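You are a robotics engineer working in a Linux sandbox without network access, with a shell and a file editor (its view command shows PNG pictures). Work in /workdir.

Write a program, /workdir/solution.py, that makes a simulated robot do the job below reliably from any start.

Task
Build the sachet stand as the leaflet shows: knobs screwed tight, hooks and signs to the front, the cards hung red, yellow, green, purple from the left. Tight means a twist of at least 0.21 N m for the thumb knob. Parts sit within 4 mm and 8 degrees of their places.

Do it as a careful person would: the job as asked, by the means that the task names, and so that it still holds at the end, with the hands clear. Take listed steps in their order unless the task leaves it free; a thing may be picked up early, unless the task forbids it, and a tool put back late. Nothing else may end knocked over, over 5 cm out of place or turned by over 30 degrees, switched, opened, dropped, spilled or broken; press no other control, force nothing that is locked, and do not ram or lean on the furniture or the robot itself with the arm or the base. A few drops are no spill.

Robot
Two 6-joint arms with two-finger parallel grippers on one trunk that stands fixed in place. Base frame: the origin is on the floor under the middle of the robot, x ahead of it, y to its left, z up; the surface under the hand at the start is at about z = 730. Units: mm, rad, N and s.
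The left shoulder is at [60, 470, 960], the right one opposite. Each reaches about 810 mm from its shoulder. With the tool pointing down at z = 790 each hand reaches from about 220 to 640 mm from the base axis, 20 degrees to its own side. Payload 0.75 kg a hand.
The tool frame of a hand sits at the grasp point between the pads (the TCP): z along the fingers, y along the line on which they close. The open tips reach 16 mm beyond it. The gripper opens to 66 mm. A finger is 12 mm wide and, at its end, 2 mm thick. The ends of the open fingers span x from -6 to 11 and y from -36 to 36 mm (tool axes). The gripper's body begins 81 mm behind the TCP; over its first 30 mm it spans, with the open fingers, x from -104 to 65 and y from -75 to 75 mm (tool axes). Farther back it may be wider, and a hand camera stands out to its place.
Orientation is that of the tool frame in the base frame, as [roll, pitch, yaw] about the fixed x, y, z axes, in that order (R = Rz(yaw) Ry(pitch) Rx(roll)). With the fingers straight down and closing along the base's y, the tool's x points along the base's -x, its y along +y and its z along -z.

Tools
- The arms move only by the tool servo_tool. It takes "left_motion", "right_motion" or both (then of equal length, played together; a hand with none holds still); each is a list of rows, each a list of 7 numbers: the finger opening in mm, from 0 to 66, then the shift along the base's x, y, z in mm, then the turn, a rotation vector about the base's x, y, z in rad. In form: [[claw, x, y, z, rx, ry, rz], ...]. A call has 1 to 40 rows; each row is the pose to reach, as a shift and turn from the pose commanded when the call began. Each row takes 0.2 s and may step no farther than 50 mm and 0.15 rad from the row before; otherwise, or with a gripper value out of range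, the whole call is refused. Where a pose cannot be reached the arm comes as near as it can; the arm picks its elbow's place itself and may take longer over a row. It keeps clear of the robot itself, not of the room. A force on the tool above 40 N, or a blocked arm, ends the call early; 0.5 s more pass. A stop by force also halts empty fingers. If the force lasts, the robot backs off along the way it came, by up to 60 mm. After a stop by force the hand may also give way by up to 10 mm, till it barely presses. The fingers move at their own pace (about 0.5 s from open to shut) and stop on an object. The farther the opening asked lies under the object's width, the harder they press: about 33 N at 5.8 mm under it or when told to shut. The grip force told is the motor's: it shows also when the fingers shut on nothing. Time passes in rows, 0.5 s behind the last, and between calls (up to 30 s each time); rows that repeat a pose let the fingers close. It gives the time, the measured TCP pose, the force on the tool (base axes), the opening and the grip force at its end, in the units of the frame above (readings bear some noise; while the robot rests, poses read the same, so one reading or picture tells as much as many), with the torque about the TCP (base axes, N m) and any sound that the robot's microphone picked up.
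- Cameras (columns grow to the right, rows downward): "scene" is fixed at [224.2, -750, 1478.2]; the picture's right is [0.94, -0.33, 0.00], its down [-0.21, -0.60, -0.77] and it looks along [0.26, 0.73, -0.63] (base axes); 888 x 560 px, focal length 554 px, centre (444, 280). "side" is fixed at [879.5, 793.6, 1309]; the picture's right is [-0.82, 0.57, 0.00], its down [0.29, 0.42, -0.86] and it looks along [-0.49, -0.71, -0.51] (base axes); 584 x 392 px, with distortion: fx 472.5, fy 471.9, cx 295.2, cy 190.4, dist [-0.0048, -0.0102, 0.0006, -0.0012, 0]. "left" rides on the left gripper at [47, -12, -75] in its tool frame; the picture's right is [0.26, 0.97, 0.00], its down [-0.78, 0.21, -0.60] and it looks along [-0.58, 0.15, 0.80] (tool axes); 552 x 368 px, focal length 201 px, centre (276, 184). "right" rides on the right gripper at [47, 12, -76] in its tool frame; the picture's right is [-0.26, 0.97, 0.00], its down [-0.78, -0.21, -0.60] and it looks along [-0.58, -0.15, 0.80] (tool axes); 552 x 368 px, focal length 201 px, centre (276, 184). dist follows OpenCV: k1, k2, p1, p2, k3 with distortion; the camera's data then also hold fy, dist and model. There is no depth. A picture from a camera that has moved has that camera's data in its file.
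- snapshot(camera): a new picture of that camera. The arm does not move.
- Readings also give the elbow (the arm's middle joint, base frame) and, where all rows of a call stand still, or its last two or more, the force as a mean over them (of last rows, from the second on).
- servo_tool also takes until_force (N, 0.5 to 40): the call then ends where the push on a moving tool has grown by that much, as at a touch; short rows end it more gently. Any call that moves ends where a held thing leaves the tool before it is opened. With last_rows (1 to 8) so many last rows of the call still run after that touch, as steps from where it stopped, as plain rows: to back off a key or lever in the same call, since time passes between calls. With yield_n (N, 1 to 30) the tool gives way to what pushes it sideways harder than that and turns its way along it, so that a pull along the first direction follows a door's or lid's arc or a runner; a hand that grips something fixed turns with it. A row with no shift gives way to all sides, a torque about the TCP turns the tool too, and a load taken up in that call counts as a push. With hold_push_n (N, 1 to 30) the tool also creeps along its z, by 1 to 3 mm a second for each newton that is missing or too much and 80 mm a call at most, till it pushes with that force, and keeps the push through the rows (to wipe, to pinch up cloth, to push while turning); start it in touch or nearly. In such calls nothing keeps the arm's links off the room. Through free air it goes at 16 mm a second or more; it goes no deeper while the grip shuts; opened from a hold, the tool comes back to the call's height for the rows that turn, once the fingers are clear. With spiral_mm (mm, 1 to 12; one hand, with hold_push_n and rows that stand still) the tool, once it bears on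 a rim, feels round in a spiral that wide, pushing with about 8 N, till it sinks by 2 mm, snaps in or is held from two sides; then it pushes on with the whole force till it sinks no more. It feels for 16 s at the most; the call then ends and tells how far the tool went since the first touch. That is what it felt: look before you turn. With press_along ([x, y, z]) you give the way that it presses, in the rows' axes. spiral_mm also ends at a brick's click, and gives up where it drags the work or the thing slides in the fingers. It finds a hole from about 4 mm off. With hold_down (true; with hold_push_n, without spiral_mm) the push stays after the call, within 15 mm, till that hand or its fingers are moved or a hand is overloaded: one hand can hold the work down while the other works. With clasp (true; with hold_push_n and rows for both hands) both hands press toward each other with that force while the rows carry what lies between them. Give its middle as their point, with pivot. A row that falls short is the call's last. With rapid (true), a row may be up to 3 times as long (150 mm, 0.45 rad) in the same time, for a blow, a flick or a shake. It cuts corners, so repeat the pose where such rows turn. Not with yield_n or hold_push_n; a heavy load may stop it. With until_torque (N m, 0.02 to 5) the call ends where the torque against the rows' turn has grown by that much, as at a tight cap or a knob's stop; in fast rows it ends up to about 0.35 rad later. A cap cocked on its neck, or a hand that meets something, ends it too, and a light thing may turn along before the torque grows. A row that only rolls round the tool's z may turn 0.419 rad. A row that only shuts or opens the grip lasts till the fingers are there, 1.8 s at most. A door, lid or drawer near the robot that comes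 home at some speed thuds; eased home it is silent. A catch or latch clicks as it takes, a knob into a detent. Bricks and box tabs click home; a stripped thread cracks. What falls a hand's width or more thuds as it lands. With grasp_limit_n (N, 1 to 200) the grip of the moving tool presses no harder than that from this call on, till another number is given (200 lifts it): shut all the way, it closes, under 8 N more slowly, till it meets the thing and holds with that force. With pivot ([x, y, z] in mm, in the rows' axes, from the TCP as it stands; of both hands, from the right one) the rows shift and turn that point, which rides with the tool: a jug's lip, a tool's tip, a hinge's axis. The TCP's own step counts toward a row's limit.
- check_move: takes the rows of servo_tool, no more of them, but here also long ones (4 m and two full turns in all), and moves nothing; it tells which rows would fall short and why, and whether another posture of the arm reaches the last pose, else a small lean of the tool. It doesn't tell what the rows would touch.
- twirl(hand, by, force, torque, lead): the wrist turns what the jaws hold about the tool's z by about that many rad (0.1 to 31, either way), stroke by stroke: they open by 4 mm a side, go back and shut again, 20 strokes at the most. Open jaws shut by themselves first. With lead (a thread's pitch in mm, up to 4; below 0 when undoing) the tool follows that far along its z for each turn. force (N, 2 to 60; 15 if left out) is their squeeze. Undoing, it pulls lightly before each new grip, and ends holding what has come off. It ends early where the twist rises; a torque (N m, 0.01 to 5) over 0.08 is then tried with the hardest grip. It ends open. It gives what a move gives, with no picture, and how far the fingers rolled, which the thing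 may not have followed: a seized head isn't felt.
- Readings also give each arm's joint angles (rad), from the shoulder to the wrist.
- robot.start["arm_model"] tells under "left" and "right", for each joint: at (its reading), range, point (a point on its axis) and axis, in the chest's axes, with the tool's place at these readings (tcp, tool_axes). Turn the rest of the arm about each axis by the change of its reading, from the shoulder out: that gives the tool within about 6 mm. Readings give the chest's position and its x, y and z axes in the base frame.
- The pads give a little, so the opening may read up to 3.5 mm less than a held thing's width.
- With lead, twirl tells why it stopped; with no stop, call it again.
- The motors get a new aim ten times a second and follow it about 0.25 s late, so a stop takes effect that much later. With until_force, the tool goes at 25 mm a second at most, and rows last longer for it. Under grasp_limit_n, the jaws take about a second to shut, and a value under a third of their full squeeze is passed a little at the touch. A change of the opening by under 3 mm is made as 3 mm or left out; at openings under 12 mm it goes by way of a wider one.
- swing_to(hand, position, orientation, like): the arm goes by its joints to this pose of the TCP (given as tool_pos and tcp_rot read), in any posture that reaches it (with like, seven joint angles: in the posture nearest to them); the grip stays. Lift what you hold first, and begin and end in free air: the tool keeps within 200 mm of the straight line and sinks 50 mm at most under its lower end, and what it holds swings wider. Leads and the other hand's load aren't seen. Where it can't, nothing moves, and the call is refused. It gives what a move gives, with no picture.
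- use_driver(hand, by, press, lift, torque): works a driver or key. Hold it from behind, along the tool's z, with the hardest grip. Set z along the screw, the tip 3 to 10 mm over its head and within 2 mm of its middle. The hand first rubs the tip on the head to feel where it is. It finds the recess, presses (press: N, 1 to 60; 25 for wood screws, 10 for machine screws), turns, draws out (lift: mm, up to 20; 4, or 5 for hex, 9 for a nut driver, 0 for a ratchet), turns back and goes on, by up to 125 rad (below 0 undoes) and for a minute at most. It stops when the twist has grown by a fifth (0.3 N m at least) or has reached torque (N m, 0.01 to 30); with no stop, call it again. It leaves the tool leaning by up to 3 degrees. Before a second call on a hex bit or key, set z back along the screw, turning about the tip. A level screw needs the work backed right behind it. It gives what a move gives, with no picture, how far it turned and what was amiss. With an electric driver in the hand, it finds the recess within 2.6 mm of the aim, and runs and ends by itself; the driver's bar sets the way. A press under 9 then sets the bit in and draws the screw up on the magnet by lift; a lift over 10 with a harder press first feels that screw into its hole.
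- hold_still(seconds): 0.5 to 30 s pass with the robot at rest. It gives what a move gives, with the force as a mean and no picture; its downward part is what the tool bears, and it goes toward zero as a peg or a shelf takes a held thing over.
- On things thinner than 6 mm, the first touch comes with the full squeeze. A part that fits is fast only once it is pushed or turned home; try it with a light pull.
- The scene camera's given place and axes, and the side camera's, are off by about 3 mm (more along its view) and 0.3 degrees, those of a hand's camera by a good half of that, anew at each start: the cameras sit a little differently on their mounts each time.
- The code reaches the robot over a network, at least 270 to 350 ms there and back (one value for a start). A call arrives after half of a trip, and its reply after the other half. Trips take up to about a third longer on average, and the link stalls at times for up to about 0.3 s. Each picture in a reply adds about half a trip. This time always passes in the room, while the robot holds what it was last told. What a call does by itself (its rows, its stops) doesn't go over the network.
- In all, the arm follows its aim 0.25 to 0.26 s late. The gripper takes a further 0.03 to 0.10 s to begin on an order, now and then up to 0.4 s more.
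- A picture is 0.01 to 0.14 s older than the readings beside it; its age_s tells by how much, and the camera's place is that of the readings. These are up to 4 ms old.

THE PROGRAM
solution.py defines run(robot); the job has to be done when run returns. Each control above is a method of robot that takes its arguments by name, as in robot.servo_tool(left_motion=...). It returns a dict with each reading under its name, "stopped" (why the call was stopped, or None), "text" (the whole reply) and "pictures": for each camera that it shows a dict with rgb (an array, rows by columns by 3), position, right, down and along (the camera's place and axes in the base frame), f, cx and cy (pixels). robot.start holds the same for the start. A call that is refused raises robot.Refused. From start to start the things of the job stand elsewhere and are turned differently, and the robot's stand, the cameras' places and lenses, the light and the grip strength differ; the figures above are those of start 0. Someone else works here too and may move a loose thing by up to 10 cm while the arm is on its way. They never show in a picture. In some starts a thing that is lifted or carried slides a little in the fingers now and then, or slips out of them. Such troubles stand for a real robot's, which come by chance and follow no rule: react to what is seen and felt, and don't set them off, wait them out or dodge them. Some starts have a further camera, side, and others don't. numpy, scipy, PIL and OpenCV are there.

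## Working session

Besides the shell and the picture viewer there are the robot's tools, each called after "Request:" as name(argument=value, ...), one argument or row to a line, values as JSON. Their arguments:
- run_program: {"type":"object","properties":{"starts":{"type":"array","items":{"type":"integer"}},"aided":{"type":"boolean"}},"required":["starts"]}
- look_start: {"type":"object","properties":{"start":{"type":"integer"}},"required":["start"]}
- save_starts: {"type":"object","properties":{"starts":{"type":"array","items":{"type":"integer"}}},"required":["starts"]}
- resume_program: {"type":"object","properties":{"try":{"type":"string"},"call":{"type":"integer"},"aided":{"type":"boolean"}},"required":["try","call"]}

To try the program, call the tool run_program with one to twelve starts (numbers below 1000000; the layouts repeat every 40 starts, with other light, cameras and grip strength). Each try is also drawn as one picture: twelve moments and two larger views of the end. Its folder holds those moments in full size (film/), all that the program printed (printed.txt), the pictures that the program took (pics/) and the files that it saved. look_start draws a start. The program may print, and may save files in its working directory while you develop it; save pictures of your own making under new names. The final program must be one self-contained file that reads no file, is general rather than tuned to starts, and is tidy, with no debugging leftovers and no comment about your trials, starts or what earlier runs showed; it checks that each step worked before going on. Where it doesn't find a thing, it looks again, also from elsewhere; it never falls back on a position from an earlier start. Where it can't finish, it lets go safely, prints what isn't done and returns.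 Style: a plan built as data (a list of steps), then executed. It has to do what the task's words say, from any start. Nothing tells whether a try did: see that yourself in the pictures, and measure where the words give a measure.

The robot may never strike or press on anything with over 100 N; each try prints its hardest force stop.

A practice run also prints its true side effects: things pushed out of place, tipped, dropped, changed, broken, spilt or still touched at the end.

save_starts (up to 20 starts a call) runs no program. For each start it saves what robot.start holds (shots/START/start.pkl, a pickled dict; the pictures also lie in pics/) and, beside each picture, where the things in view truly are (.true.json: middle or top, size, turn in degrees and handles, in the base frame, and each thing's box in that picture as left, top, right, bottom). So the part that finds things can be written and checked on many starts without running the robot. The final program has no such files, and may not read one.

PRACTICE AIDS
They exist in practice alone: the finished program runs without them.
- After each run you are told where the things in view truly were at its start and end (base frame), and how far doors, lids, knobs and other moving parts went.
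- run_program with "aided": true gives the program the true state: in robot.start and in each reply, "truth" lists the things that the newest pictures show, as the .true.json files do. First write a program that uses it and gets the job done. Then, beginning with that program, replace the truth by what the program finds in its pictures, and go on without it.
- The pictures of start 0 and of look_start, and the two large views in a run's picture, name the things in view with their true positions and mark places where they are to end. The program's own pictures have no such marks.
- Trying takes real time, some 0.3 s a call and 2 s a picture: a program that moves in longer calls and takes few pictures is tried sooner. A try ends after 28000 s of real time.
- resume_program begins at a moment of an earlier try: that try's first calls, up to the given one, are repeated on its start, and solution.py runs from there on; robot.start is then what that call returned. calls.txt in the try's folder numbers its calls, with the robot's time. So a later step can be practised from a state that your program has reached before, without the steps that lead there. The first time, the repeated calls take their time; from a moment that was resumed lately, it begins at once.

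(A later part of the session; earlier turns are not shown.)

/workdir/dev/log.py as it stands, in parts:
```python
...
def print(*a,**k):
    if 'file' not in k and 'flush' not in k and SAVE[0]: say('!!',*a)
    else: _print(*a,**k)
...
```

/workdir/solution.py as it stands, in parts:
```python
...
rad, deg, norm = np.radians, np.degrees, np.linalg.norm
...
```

Request:
run_program(
  starts=[115,116,117,118,119,120,121],
)

```text
start 115: the program ran to its end; ended at 2336 s after 1102 calls; force stops 9, the hardest at 40 N; side effects: none; picture: runs/060_start115/film.png
truly, at the start (base frame, mm): sachet stand foot middle [483.0, -20.0, 755.0], turned 26.0 degrees; sachet price plate middle [381.0, -355.0, 764.0], turned -82.0 degrees; cross bar middle [455.0, 391.0, 749.0], turned 9.0 degrees; square post middle [604.0, 301.0, 851.0], turned -91.0 degrees; square post middle [603.0, 231.0, 851.0], turned -91.0 degrees; display hook middle [418.0, 299.0, 754.0], turned -91.0 degrees; display hook middle [418.0, 251.0, 754.0], turned -91.0 degrees; display hook middle [417.0, 203.0, 754.0], turned -91.0 degrees; display hook middle [416.0, 155.0, 754.0], turned -91.0 degrees; spice header middle [471.0, -343.0, 769.0], turned -82.0 degrees; chilli sachet card middle [590.0, -294.0, 813.0], turned -82.0 degrees; turmeric sachet card middle [608.0, -420.0, 813.0], turned -82.0 degrees; mint sachet card middle [581.0, -230.0, 813.0], turned -82.0 degrees; masala sachet card middle [599.0, -357.0, 813.0], turned -82.0 degrees; thumb knob middle [627.0, 151.0, 746.0], turned 112.0 degrees; thumb knob middle [537.0, 167.0, 746.0], turned -91.0 degrees
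truly, at the end (base frame, mm): sachet stand foot middle [377.0, -63.0, 755.0], turned -83.0 degrees; sachet price plate middle [331.0, -69.0, 764.0], turned -83.0 degrees; cross bar middle [406.0, -60.0, 945.0], turned -83.0 degrees; square post middle [391.0, 74.0, 851.0], turned -84.0 degrees; square post middle [423.0, -193.0, 851.0], turned 96.0 degrees; display hook middle [372.0, -95.0, 953.0], turned -83.0 degrees; display hook middle [364.0, -33.0, 953.0], turned -83.0 degrees; display hook middle [379.0, -157.0, 953.0], turned -83.0 degrees; display hook middle [357.0, 28.0, 953.0], turned -83.0 degrees; spice header middle [413.0, -59.0, 972.0], turned -83.0 degrees; chilli sachet card middle [351.0, 27.0, 897.0], turned -83.0 degrees; turmeric sachet card middle [359.0, -34.0, 897.0], turned -84.0 degrees; mint sachet card middle [367.0, -96.0, 897.0], turned -83.0 degrees; masala sachet card middle [374.0, -158.0, 897.0], turned -84.0 degrees; thumb knob middle [391.0, 74.0, 960.0], turned 10.0 degrees; thumb knob middle [423.0, -193.0, 960.0], turned -27.0 degrees
set the right knob on its stud: the knob 1 is not between the fingers
screw the left knob tight: the fingers did not close on the knob 2
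The stand is built.

start 116: the program ran to its end; ended at 2238 s after 1029 calls; force stops 0; side effects: none; picture: runs/060_start116/film.png
truly, at the start (base frame, mm): sachet stand foot middle [419.0, -18.0, 755.0], turned -54.0 degrees; sachet price plate middle [356.0, -358.0, 764.0], turned -94.0 degrees; cross bar middle [436.0, 404.0, 753.0], turned 0.0 degrees; square post middle [546.0, 350.0, 851.0], turned -90.0 degrees; square post middle [546.0, 280.0, 851.0], turned -90.0 degrees; display hook middle [360.0, 346.0, 754.0], turned -90.0 degrees; display hook middle [360.0, 298.0, 754.0], turned -90.0 degrees; display hook middle [360.0, 250.0, 754.0], turned -90.0 degrees; display hook middle [360.0, 202.0, 754.0], turned -90.0 degrees; spice header middle [445.0, -364.0, 769.0], turned -94.0 degrees; chilli sachet card middle [572.0, -339.0, 813.0], turned -94.0 degrees; turmeric sachet card middle [564.0, -467.0, 813.0], turned -94.0 degrees; mint sachet card middle [576.0, -276.0, 813.0], turned -94.0 degrees; masala sachet card middle [568.0, -403.0, 813.0], turned -94.0 degrees; thumb knob middle [551.0, 215.0, 746.0], turned -90.0 degrees; thumb knob middle [471.0, 229.0, 746.0], turned -63.0 degrees
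truly, at the end (base frame, mm): sachet stand foot middle [325.0, -34.0, 755.0], turned -94.0 degrees; sachet price plate middle [279.0, -31.0, 764.0], turned -95.0 degrees; cross bar middle [354.0, -36.0, 945.0], turned -94.0 degrees; square post middle [345.0, -170.0, 851.0], turned -95.0 degrees; square post middle [365.0, 98.0, 851.0], turned -95.0 degrees; display hook middle [323.0, 60.0, 953.0], turned -94.0 degrees; display hook middle [318.0, -2.0, 953.0], turned -94.0 degrees; display hook middle [314.0, -64.0, 953.0], turned -94.0 degrees; display hook middle [309.0, -126.0, 953.0], turned -94.0 degrees; spice header middle [364.0, -37.0, 972.0], turned -94.0 degrees; chilli sachet card middle [320.0, 60.0, 897.0], turned -95.0 degrees; turmeric sachet card middle [316.0, -3.0, 897.0], turned -97.0 degrees; mint sachet card middle [310.0, -64.0, 897.0], turned -97.0 degrees; masala sachet card middle [307.0, -126.0, 897.0], turned -95.0 degrees; thumb knob middle [364.0, 98.0, 960.0], turned 145.0 degrees; thumb knob middle [344.0, -170.0, 960.0], turned -180.0 degrees
lay the cross bar on the posts: the bar slipped out of the fingers
lay the cross bar on the posts: the bar does not go onto the studs
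The stand is built.

start 117: the program ran to its end; ended at 2012 s after 912 calls; force stops 7, the hardest at 40 N; side effects: none; picture: runs/060_start117/film.png
truly, at the start (base frame, mm): sachet stand foot middle [498.0, -18.0, 755.0], turned 26.0 degrees; sachet price plate middle [359.0, -317.0, 764.0], turned -91.0 degrees; cross bar middle [565.0, 380.0, 753.0], turned 173.0 degrees; square post middle [613.0, 328.0, 851.0], turned -96.0 degrees; square post middle [605.0, 258.0, 851.0], turned -96.0 degrees; display hook middle [428.0, 343.0, 754.0], turned -96.0 degrees; display hook middle [422.0, 296.0, 754.0], turned -96.0 degrees; display hook middle [417.0, 248.0, 754.0], turned -96.0 degrees; display hook middle [412.0, 200.0, 754.0], turned -96.0 degrees; spice header middle [449.0, -319.0, 769.0], turned -91.0 degrees; chilli sachet card middle [574.0, -290.0, 813.0], turned -91.0 degrees; turmeric sachet card middle [571.0, -418.0, 813.0], turned -91.0 degrees; mint sachet card middle [576.0, -226.0, 813.0], turned -91.0 degrees; masala sachet card middle [573.0, -354.0, 813.0], turned -91.0 degrees; thumb knob middle [603.0, 193.0, 746.0], turned -96.0 degrees; thumb knob middle [533.0, 201.0, 746.0], turned -96.0 degrees
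truly, at the end (base frame, mm): sachet stand foot middle [371.0, -22.0, 755.0], turned -91.0 degrees; sachet price plate middle [323.0, -21.0, 764.0], turned -91.0 degrees; cross bar middle [399.0, -22.0, 945.0], turned -91.0 degrees; square post middle [404.0, 112.0, 851.0], turned -93.0 degrees; square post middle [397.0, -156.0, 851.0], turned 177.0 degrees; display hook middle [362.0, 10.0, 953.0], turned -91.0 degrees; display hook middle [361.0, -52.0, 953.0], turned -91.0 degrees; display hook middle [359.0, -114.0, 953.0], turned -91.0 degrees; display hook middle [363.0, 72.0, 953.0], turned -91.0 degrees; spice header middle [408.0, -22.0, 972.0], turned -91.0 degrees; chilli sachet card middle [357.0, 72.0, 897.0], turned -91.0 degrees; turmeric sachet card middle [356.0, 10.0, 897.0], turned -92.0 degrees; mint sachet card middle [356.0, -51.0, 897.0], turned -92.0 degrees; masala sachet card middle [355.0, -114.0, 897.0], turned -91.0 degrees; thumb knob middle [404.0, 112.0, 960.0], turned 135.0 degrees; thumb knob middle [397.0, -156.0, 960.0], turned 93.0 degrees
bring the foot within reach: the foot has been moved
bring the foot within reach: the foot slipped out of the fingers
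The stand is built.

start 118: the program ran to its end; ended at 1974 s after 867 calls; force stops 4, the hardest at 40 N; side effects: none; picture: runs/060_start118/film.png
truly, at the start (base frame, mm): sachet stand foot middle [450.0, -122.0, 755.0], turned -125.0 degrees; sachet price plate middle [402.0, -479.0, 764.0], turned -86.0 degrees; cross bar middle [479.0, 320.0, 753.0], turned -4.0 degrees; square post middle [584.0, 258.0, 851.0], turned -94.0 degrees; square post middle [579.0, 188.0, 851.0], turned -94.0 degrees; display hook middle [399.0, 268.0, 754.0], turned -94.0 degrees; display hook middle [395.0, 220.0, 754.0], turned -94.0 degrees; display hook middle [391.0, 172.0, 754.0], turned -94.0 degrees; display hook middle [388.0, 124.0, 754.0], turned -94.0 degrees; spice header middle [492.0, -474.0, 769.0], turned -86.0 degrees; chilli sachet card middle [615.0, -434.0, 813.0], turned -86.0 degrees; turmeric sachet card middle [623.0, -562.0, 813.0], turned -86.0 degrees; mint sachet card middle [611.0, -370.0, 813.0], turned -86.0 degrees; masala sachet card middle [619.0, -498.0, 813.0], turned -86.0 degrees; thumb knob middle [579.0, 123.0, 746.0], turned -94.0 degrees; thumb knob middle [509.0, 129.0, 746.0], turned -94.0 degrees
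truly, at the end (base frame, mm): sachet stand foot middle [374.0, -75.0, 755.0], turned -92.0 degrees; sachet price plate middle [328.0, -74.0, 764.0], turned -92.0 degrees; cross bar middle [403.0, -76.0, 945.0], turned -92.0 degrees; square post middle [409.0, 57.0, 851.0], turned -93.0 degrees; square post middle [399.0, -210.0, 851.0], turned -93.0 degrees; display hook middle [364.0, -106.0, 953.0], turned -92.0 degrees; display hook middle [366.0, -44.0, 953.0], turned -92.0 degrees; display hook middle [368.0, 18.0, 953.0], turned -92.0 degrees; display hook middle [361.0, -168.0, 953.0], turned -92.0 degrees; spice header middle [411.0, -77.0, 972.0], turned -92.0 degrees; chilli sachet card middle [363.0, 18.0, 897.0], turned -92.0 degrees; turmeric sachet card middle [363.0, -44.0, 897.0], turned -91.0 degrees; mint sachet card middle [360.0, -106.0, 897.0], turned -92.0 degrees; masala sachet card middle [358.0, -168.0, 897.0], turned -92.0 degrees; thumb knob middle [409.0, 57.0, 960.0], turned 157.0 degrees; thumb knob middle [399.0, -210.0, 960.0], turned 138.0 degrees
hang the green card: the green card is not where it was
The stand is built.

start 119: the program ran to its end; ended at 1917 s after 885 calls; force stops 6, the hardest at 40 N; side effects: none; picture: runs/060_start119/film.png
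truly, at the start (base frame, mm): sachet stand foot middle [441.0, 37.0, 755.0], turned -163.0 degrees; sachet price plate middle [311.0, -262.0, 764.0], turned -94.0 degrees; cross bar middle [452.0, 492.0, 753.0], turned -9.0 degrees; square post middle [553.0, 423.0, 851.0], turned -99.0 degrees; square post middle [543.0, 354.0, 851.0], turned -99.0 degrees; display hook middle [369.0, 445.0, 754.0], turned -99.0 degrees; display hook middle [362.0, 398.0, 754.0], turned -99.0 degrees; display hook middle [355.0, 350.0, 754.0], turned -99.0 degrees; display hook middle [348.0, 303.0, 754.0], turned -99.0 degrees; spice header middle [401.0, -269.0, 769.0], turned -94.0 degrees; chilli sachet card middle [528.0, -246.0, 813.0], turned -94.0 degrees; turmeric sachet card middle [518.0, -374.0, 813.0], turned -94.0 degrees; mint sachet card middle [533.0, -182.0, 813.0], turned -94.0 degrees; masala sachet card middle [523.0, -310.0, 813.0], turned -94.0 degrees; thumb knob middle [522.0, 276.0, 746.0], turned -134.0 degrees; thumb knob middle [469.0, 299.0, 746.0], turned -99.0 degrees
truly, at the end (base frame, mm): sachet stand foot middle [330.0, 30.0, 755.0], turned -92.0 degrees; sachet price plate middle [284.0, 31.0, 764.0], turned -92.0 degrees; cross bar middle [361.0, 29.0, 945.0], turned -92.0 degrees; square post middle [355.0, -106.0, 851.0], turned -93.0 degrees; square post middle [365.0, 163.0, 851.0], turned -92.0 degrees; display hook middle [324.0, 61.0, 953.0], turned -92.0 degrees; display hook middle [326.0, 123.0, 953.0], turned -92.0 degrees; display hook middle [319.0, -63.0, 953.0], turned -92.0 degrees; display hook middle [321.0, -1.0, 953.0], turned -92.0 degrees; spice header middle [370.0, 29.0, 972.0], turned -92.0 degrees; chilli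 sachet card middle [320.0, 123.0, 897.0], turned -92.0 degrees; turmeric sachet card middle [318.0, 61.0, 897.0], turned -93.0 degrees; mint sachet card middle [316.0, -1.0, 897.0], turned -93.0 degrees; masala sachet card middle [308.0, -63.0, 896.0], turned -95.0 degrees; thumb knob middle [365.0, 164.0, 960.0], turned 102.0 degrees; thumb knob middle [355.0, -106.0, 960.0], turned -162.0 degrees
bring the foot within reach: the foot is not where it was
set the right knob on its stud: the knob 1 does not go in
screw the right knob tight: the knob 1 has caught askew
The stand is built.

start 120: the program ran to its end; ended at 2137 s after 947 calls; force stops 2, the hardest at 40 N; side effects: none; picture: runs/060_start120/film.png
truly, at the start (base frame, mm): sachet stand foot middle [444.0, -43.0, 755.0], turned 6.0 degrees; sachet price plate middle [331.0, -356.0, 764.0], turned -79.0 degrees; cross bar middle [399.0, 453.0, 745.0], turned -180.0 degrees; square post middle [532.0, 364.0, 851.0], turned -90.0 degrees; square post middle [532.0, 294.0, 851.0], turned -90.0 degrees; display hook middle [346.0, 358.0, 754.0], turned -90.0 degrees; display hook middle [346.0, 310.0, 754.0], turned -90.0 degrees; display hook middle [346.0, 262.0, 754.0], turned -90.0 degrees; display hook middle [347.0, 214.0, 754.0], turned -90.0 degrees; spice header middle [419.0, -339.0, 769.0], turned -79.0 degrees; chilli sachet card middle [536.0, -283.0, 813.0], turned -79.0 degrees; turmeric sachet card middle [560.0, -409.0, 813.0], turned -79.0 degrees; mint sachet card middle [524.0, -221.0, 813.0], turned -79.0 degrees; masala sachet card middle [548.0, -346.0, 813.0], turned -79.0 degrees; thumb knob middle [537.0, 229.0, 746.0], turned -90.0 degrees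; thumb knob middle [467.0, 229.0, 746.0], turned -90.0 degrees
truly, at the end (base frame, mm): sachet stand foot middle [325.0, -45.0, 755.0], turned -92.0 degrees; sachet price plate middle [278.0, -44.0, 764.0], turned -92.0 degrees; cross bar middle [354.0, -47.0, 945.0], turned -92.0 degrees; square post middle [349.0, -181.0, 851.0], turned 177.0 degrees; square post middle [359.0, 88.0, 851.0], turned -92.0 degrees; display hook middle [319.0, 48.0, 953.0], turned -92.0 degrees; display hook middle [317.0, -14.0, 953.0], turned -92.0 degrees; display hook middle [314.0, -76.0, 953.0], turned -92.0 degrees; display hook middle [312.0, -138.0, 953.0], turned -92.0 degrees; spice header middle [365.0, -47.0, 972.0], turned -92.0 degrees; chilli sachet card middle [315.0, 48.0, 897.0], turned -94.0 degrees; turmeric sachet card middle [312.0, -14.0, 897.0], turned -95.0 degrees; mint sachet card middle [309.0, -75.0, 897.0], turned -93.0 degrees; masala sachet card middle [308.0, -138.0, 897.0], turned -93.0 degrees; thumb knob middle [348.0, -181.0, 960.0], turned 47.0 degrees; thumb knob middle [359.0, 88.0, 960.0], turned 159.0 degrees
hang the yellow card: the wire has missed the card's hole
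The stand is built.

start 121: the program ran to its end; ended at 1840 s after 834 calls; force stops 0; side effects: none; picture: runs/060_start121/film.png
truly, at the start (base frame, mm): sachet stand foot middle [443.0, 51.0, 755.0], turned -21.0 degrees; sachet price plate middle [353.0, -294.0, 764.0], turned -93.0 degrees; cross bar middle [402.0, 473.0, 746.0], turned 173.0 degrees; square post middle [575.0, 388.0, 851.0], turned -87.0 degrees; square post middle [578.0, 319.0, 851.0], turned -87.0 degrees; display hook middle [390.0, 375.0, 754.0], turned -87.0 degrees; display hook middle [392.0, 327.0, 754.0], turned -87.0 degrees; display hook middle [394.0, 279.0, 754.0], turned -87.0 degrees; display hook middle [396.0, 231.0, 754.0], turned -87.0 degrees; spice header middle [442.0, -299.0, 769.0], turned -93.0 degrees; chilli sachet card middle [569.0, -274.0, 813.0], turned -93.0 degrees; turmeric sachet card middle [562.0, -402.0, 813.0], turned -93.0 degrees; mint sachet card middle [572.0, -210.0, 813.0], turned -93.0 degrees; masala sachet card middle [565.0, -338.0, 813.0], turned -93.0 degrees; thumb knob middle [586.0, 254.0, 746.0], turned -87.0 degrees; thumb knob middle [500.0, 244.0, 746.0], turned -132.0 degrees
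truly, at the end (base frame, mm): sachet stand foot middle [320.0, -8.0, 755.0], turned -91.0 degrees; sachet price plate middle [274.0, -7.0, 764.0], turned -92.0 degrees; cross bar middle [351.0, -9.0, 945.0], turned -91.0 degrees; square post middle [347.0, -143.0, 851.0], turned -92.0 degrees; square post middle [354.0, 125.0, 851.0], turned -93.0 degrees; display hook middle [313.0, 23.0, 953.0], turned -91.0 degrees; display hook middle [312.0, -39.0, 953.0], turned -91.0 degrees; display hook middle [315.0, 85.0, 953.0], turned -91.0 degrees; display hook middle [310.0, -101.0, 953.0], turned -91.0 degrees; spice header middle [361.0, -10.0, 972.0], turned -91.0 degrees; chilli sachet card middle [309.0, 85.0, 897.0], turned -91.0 degrees; turmeric sachet card middle [308.0, 23.0, 897.0], turned -93.0 degrees; mint sachet card middle [306.0, -39.0, 897.0], turned -91.0 degrees; masala sachet card middle [307.0, -101.0, 897.0], turned -91.0 degrees; thumb knob middle [347.0, -143.0, 960.0], turned 139.0 degrees; thumb knob middle [354.0, 125.0, 960.0], turned 56.0 degrees
bring the foot within reach: the foot slipped out of the fingers
set the left knob on its stud: the knob 2 is not where it was
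The stand is built.
```

```bash
cd /workdir; cat > dev/chk60.py <<'E'
import numpy as np
R={
115:dict(foot=(377,-63,-83),plate=(331,-69),bar=(406,-60),posts=[(391,74),(423,-193)],hooks=[(357,28),(364,-33),(372,-95),(379,-157)],header=(413,-59),cards=[(351,27),(359,-34),(367,-96),(374,-158)]),
116:dict(foot=(325,-34,-94.4),plate=(279,-31),bar=(354,-36),posts=[(365,98),(345,-170)],hooks=[(323,60),(318,-2),(314,-64),(309,-126)],header=(364,-37),cards=[(320,60),(316,-3),(310,-64),(307,-126)]),
117:dict(foot=(371,-22,-91.4),plate=(323,-21),bar=(399,-22),posts=[(404,112),(397,-156)],hooks=[(363,72),(362,10),(361,-52),(359,-114)],header=(408,-22),cards=[(357,72),(356,10),(356,-51),(355,-114)]),
118:dict(foot=(374,-75,-92),plate=(328,-74),bar=(403,-76),posts=[(409,57),(399,-210)],hooks=[(368,18),(366,-44),(364,-106),(361,-168)],header=(411,-77),cards=[(363,18),(363,-44),(360,-106),(358,-168)]),
119:dict(foot=(330,30,-92),plate=(284,31),bar=(361,29),posts=[(365,163),(355,-106)],hooks=[(326,123),(324,61),(321,-1),(319,-63)],header=(370,29),cards=[(320,123),(318,61),(316,-1),(308,-63)]),
120:dict(foot=(325,-45,-92),plate=(278,-44),bar=(354,-47),posts=[(359,88),(349,-181)],hooks=[(319,48),(317,-14),(314,-76),(312,-138)],header=(365,-47),cards=[(315,48),(312,-14),(309,-75),(308,-138)]),
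121:dict(foot=(320,-8,-91.4),plate=(274,-7),bar=(351,-9),posts=[(354,125),(347,-143)],hooks=[(315,85),(313,23),(312,-39),(310,-101)],header=(361,-10),cards=[(309,85),(308,23),(306,-39),(307,-101)])}
for n,r in R.items():
    x,y,a=r['foot']; a=np.radians(a); M=np.array([[np.cos(a),np.sin(a)],[-np.sin(a),np.cos(a)]]); f=lambda p:M@(np.array(p)-[x,y])
    o=lambda p,q:round(float(np.linalg.norm(f(p)-q)),1)
    print(n,'plate',o(r['plate'],(0,-47)),'bar',o(r['bar'],(0,30)),'posts',[o(p,(s*135,30)) for p,s in zip(r['posts'],(-1,1))],'header',o(r['header'],(0,40)),
      'hooks x',[round(float(f(p)[0]-h),1) for p,h in zip(r['hooks'],(-93,-31,31,93))],'card-hook',[np.round(f(c)-f(h),0).tolist() for c,h in zip(r['cards'],r['hooks'])])
E
python3 dev/chk60.py; python3 - <<'E'
import cv2,numpy as np,glob
ims=[]
for n in range(115,122):
    d=f'/workdir/runs/060_start{n}/pics/'
    fs=sorted(glob.glob(d+'*_left.png')+glob.glob(d+'*_right.png'),key=lambda f:int(f.split('/')[-1].split('_')[0]))
    sc=sorted(glob.glob(d+'*_scene.png'),key=lambda f:int(f.split('/')[-1].split('_')[0]))
    for f in (fs[-2],fs[-1]):
        im=cv2.resize(cv2.imread(f),(414,276),interpolation=cv2.INTER_AREA); im=(255*(im/255.)**.75).astype('uint8'); cv2.putText(im,str(n),(3,14),0,.5,(0,255,255),1); ims.append(im)
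ims+=[0*ims[0]]*2
cv2.imwrite('/workdir/v/a.png',np.vstack([np.hstack(ims[i:i+4]) for i in range(0,16,4)]))
E
cmp solution.py runs/060_start121/solution.py && echo same; grep -nE "open\(|pickle|truth|import " solution.py | head -20
```

```text
115 plate 0.7 bar 1.0 posts [0.9, 0.4] header 3.8 hooks x [0.2, -0.4, 0.2, 0.5] card-hook [[0.0, -6.0], [0.0, -5.0], [0.0, -5.0], [0.0, -5.0]]
116 plate 1.1 bar 1.0 posts [0.4, 1.0] header 0.9 hooks x [-0.6, -0.4, -0.2, -0.0] card-hook [[0.0, -3.0], [1.0, -2.0], [0.0, -4.0], [0.0, -2.0]]
117 plate 1.0 bar 2.1 posts [0.4, 1.8] header 3.1 hooks x [-0.8, -0.8, -0.8, -0.7] card-hook [[0.0, -6.0], [0.0, -6.0], [-1.0, -5.0], [0.0, -4.0]]
118 plate 1.2 bar 1.0 posts [1.9, 1.0] header 3.0 hooks x [0.3, 0.3, 0.3, 0.4] card-hook [[0.0, -5.0], [0.0, -3.0], [0.0, -4.0], [0.0, -3.0]]
119 plate 1.2 bar 1.0 posts [0.9, 0.3] header 0.4 hooks x [0.2, 0.2, 0.3, 0.3] card-hook [[0.0, -6.0], [0.0, -6.0], [0.0, -5.0], [0.0, -11.0]]
120 plate 0.6 bar 1.4 posts [1.1, 1.3] header 0.6 hooks x [0.3, 0.3, 0.4, 0.4] card-hook [[0.0, -4.0], [0.0, -5.0], [-1.0, -5.0], [0.0, -4.0]]
121 plate 1.0 bar 1.0 posts [1.4, 0.8] header 1.4 hooks x [0.1, 0.2, 0.2, 0.2] card-hook [[0.0, -6.0], [0.0, -5.0], [0.0, -6.0], [0.0, -3.0]]
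same
2:from collections import namedtuple
3:from contextlib import suppress
4:from dataclasses import dataclass, field, replace
5:from itertools import product, takewhile
6:from operator import itemgetter
8:import cv2
9:import numpy as np
10:from scipy.sparse.csgraph import dijkstra
11:from scipy.spatial.transform import Rotation
```

View /workdir/v/a.png

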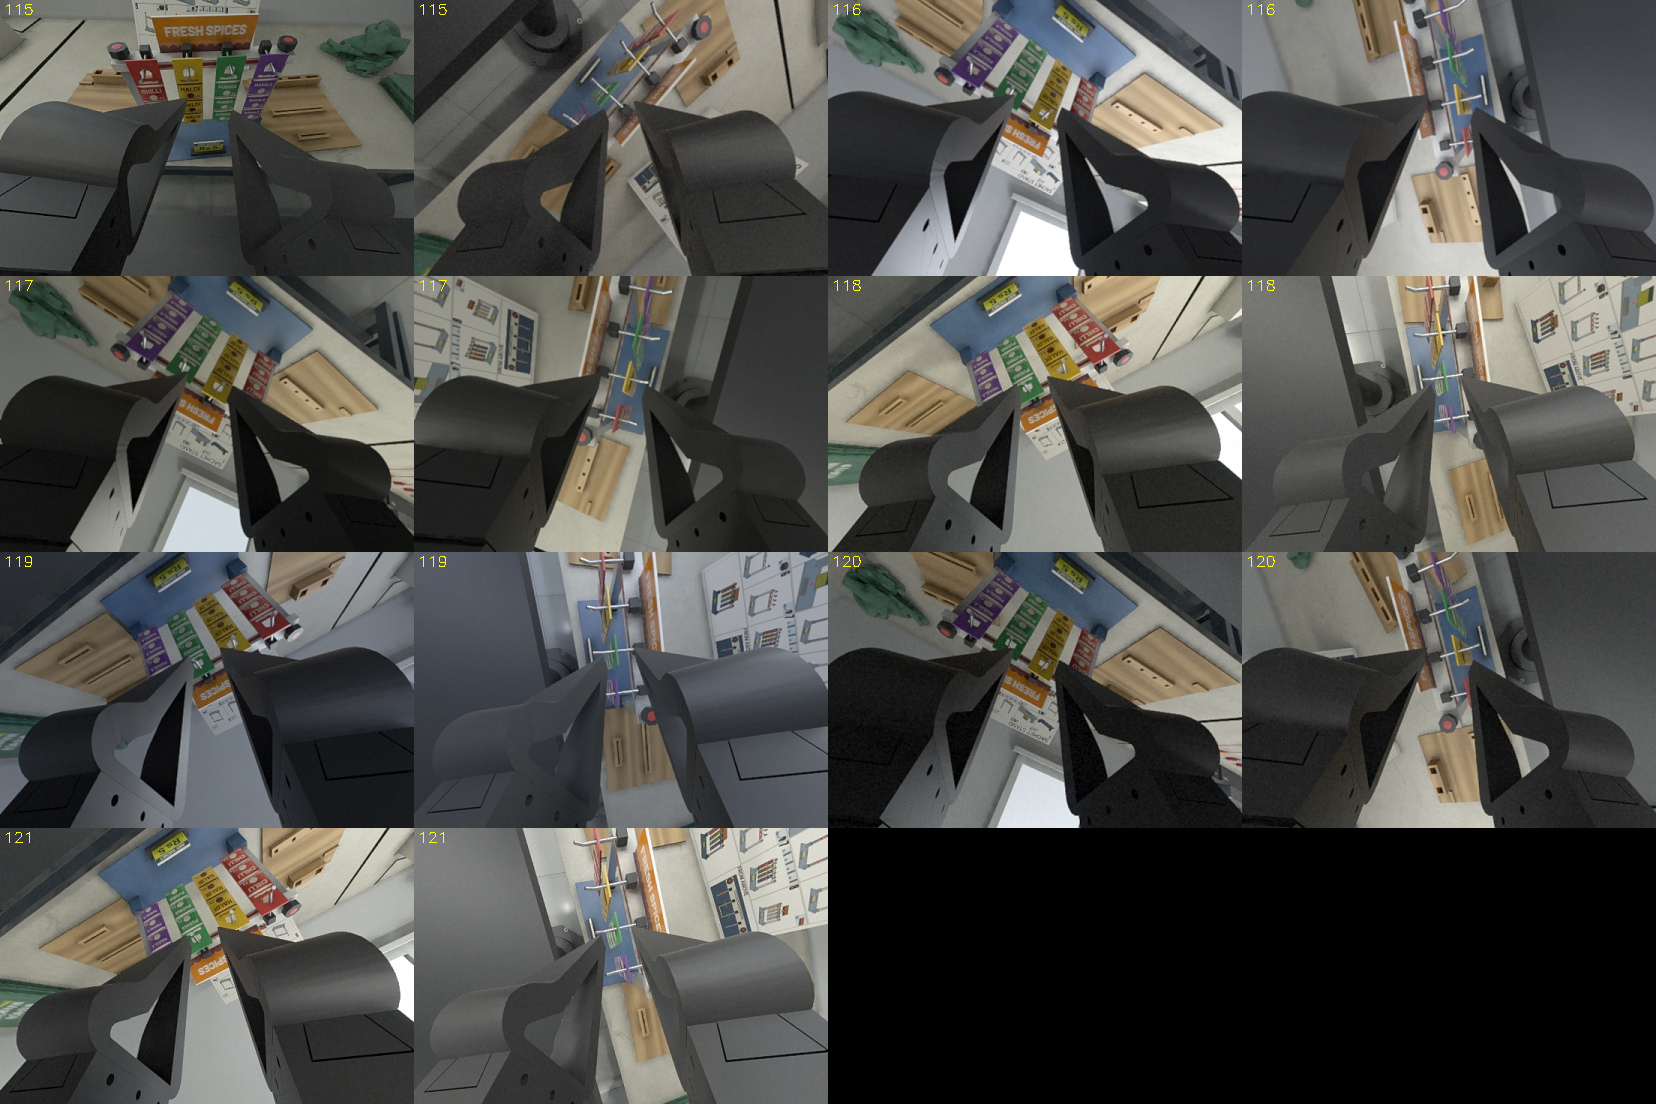

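View /workdir/runs/060_start119/film.png

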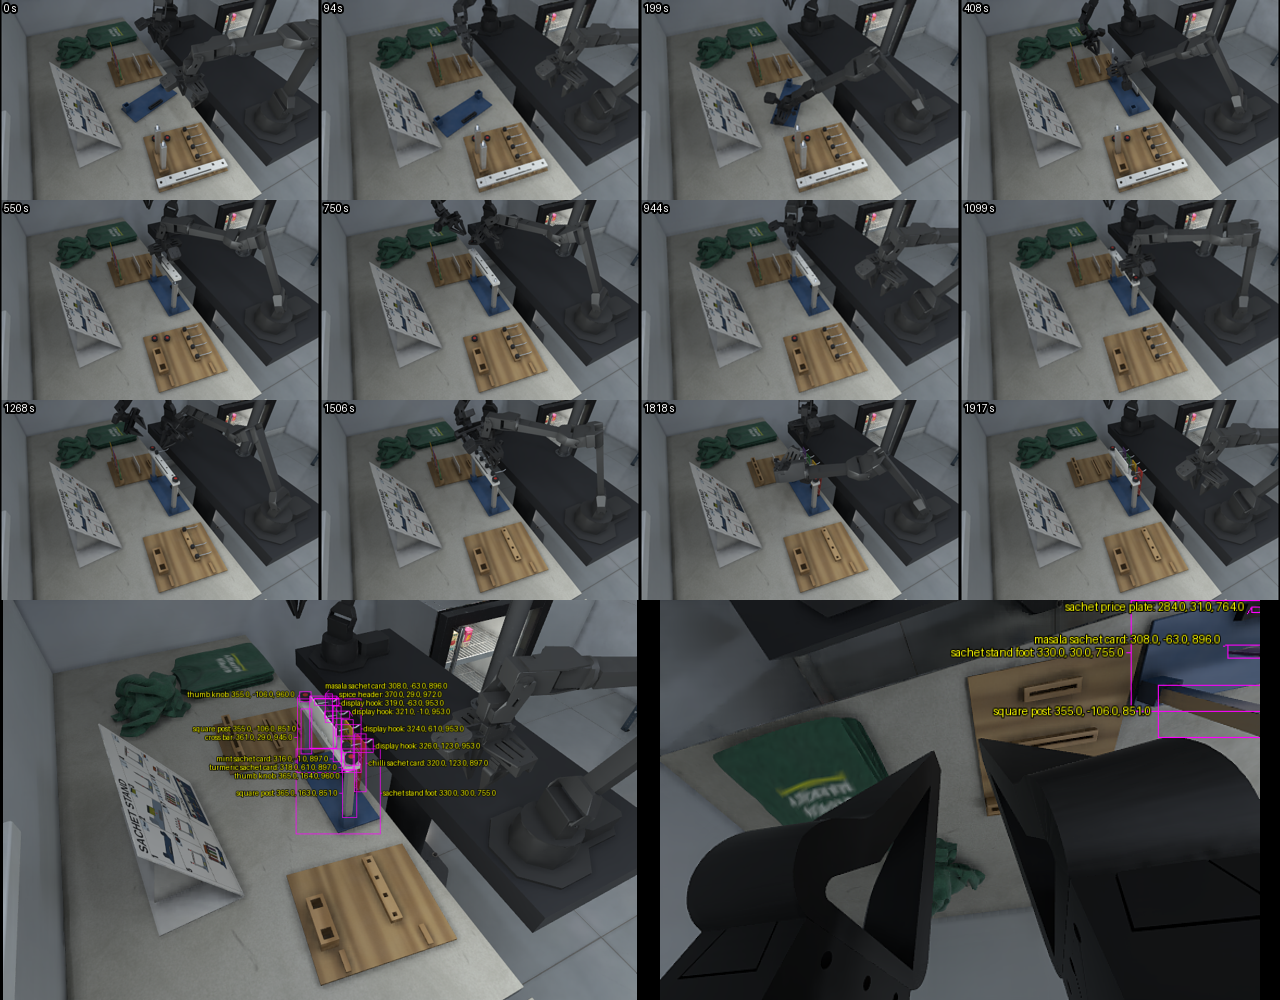

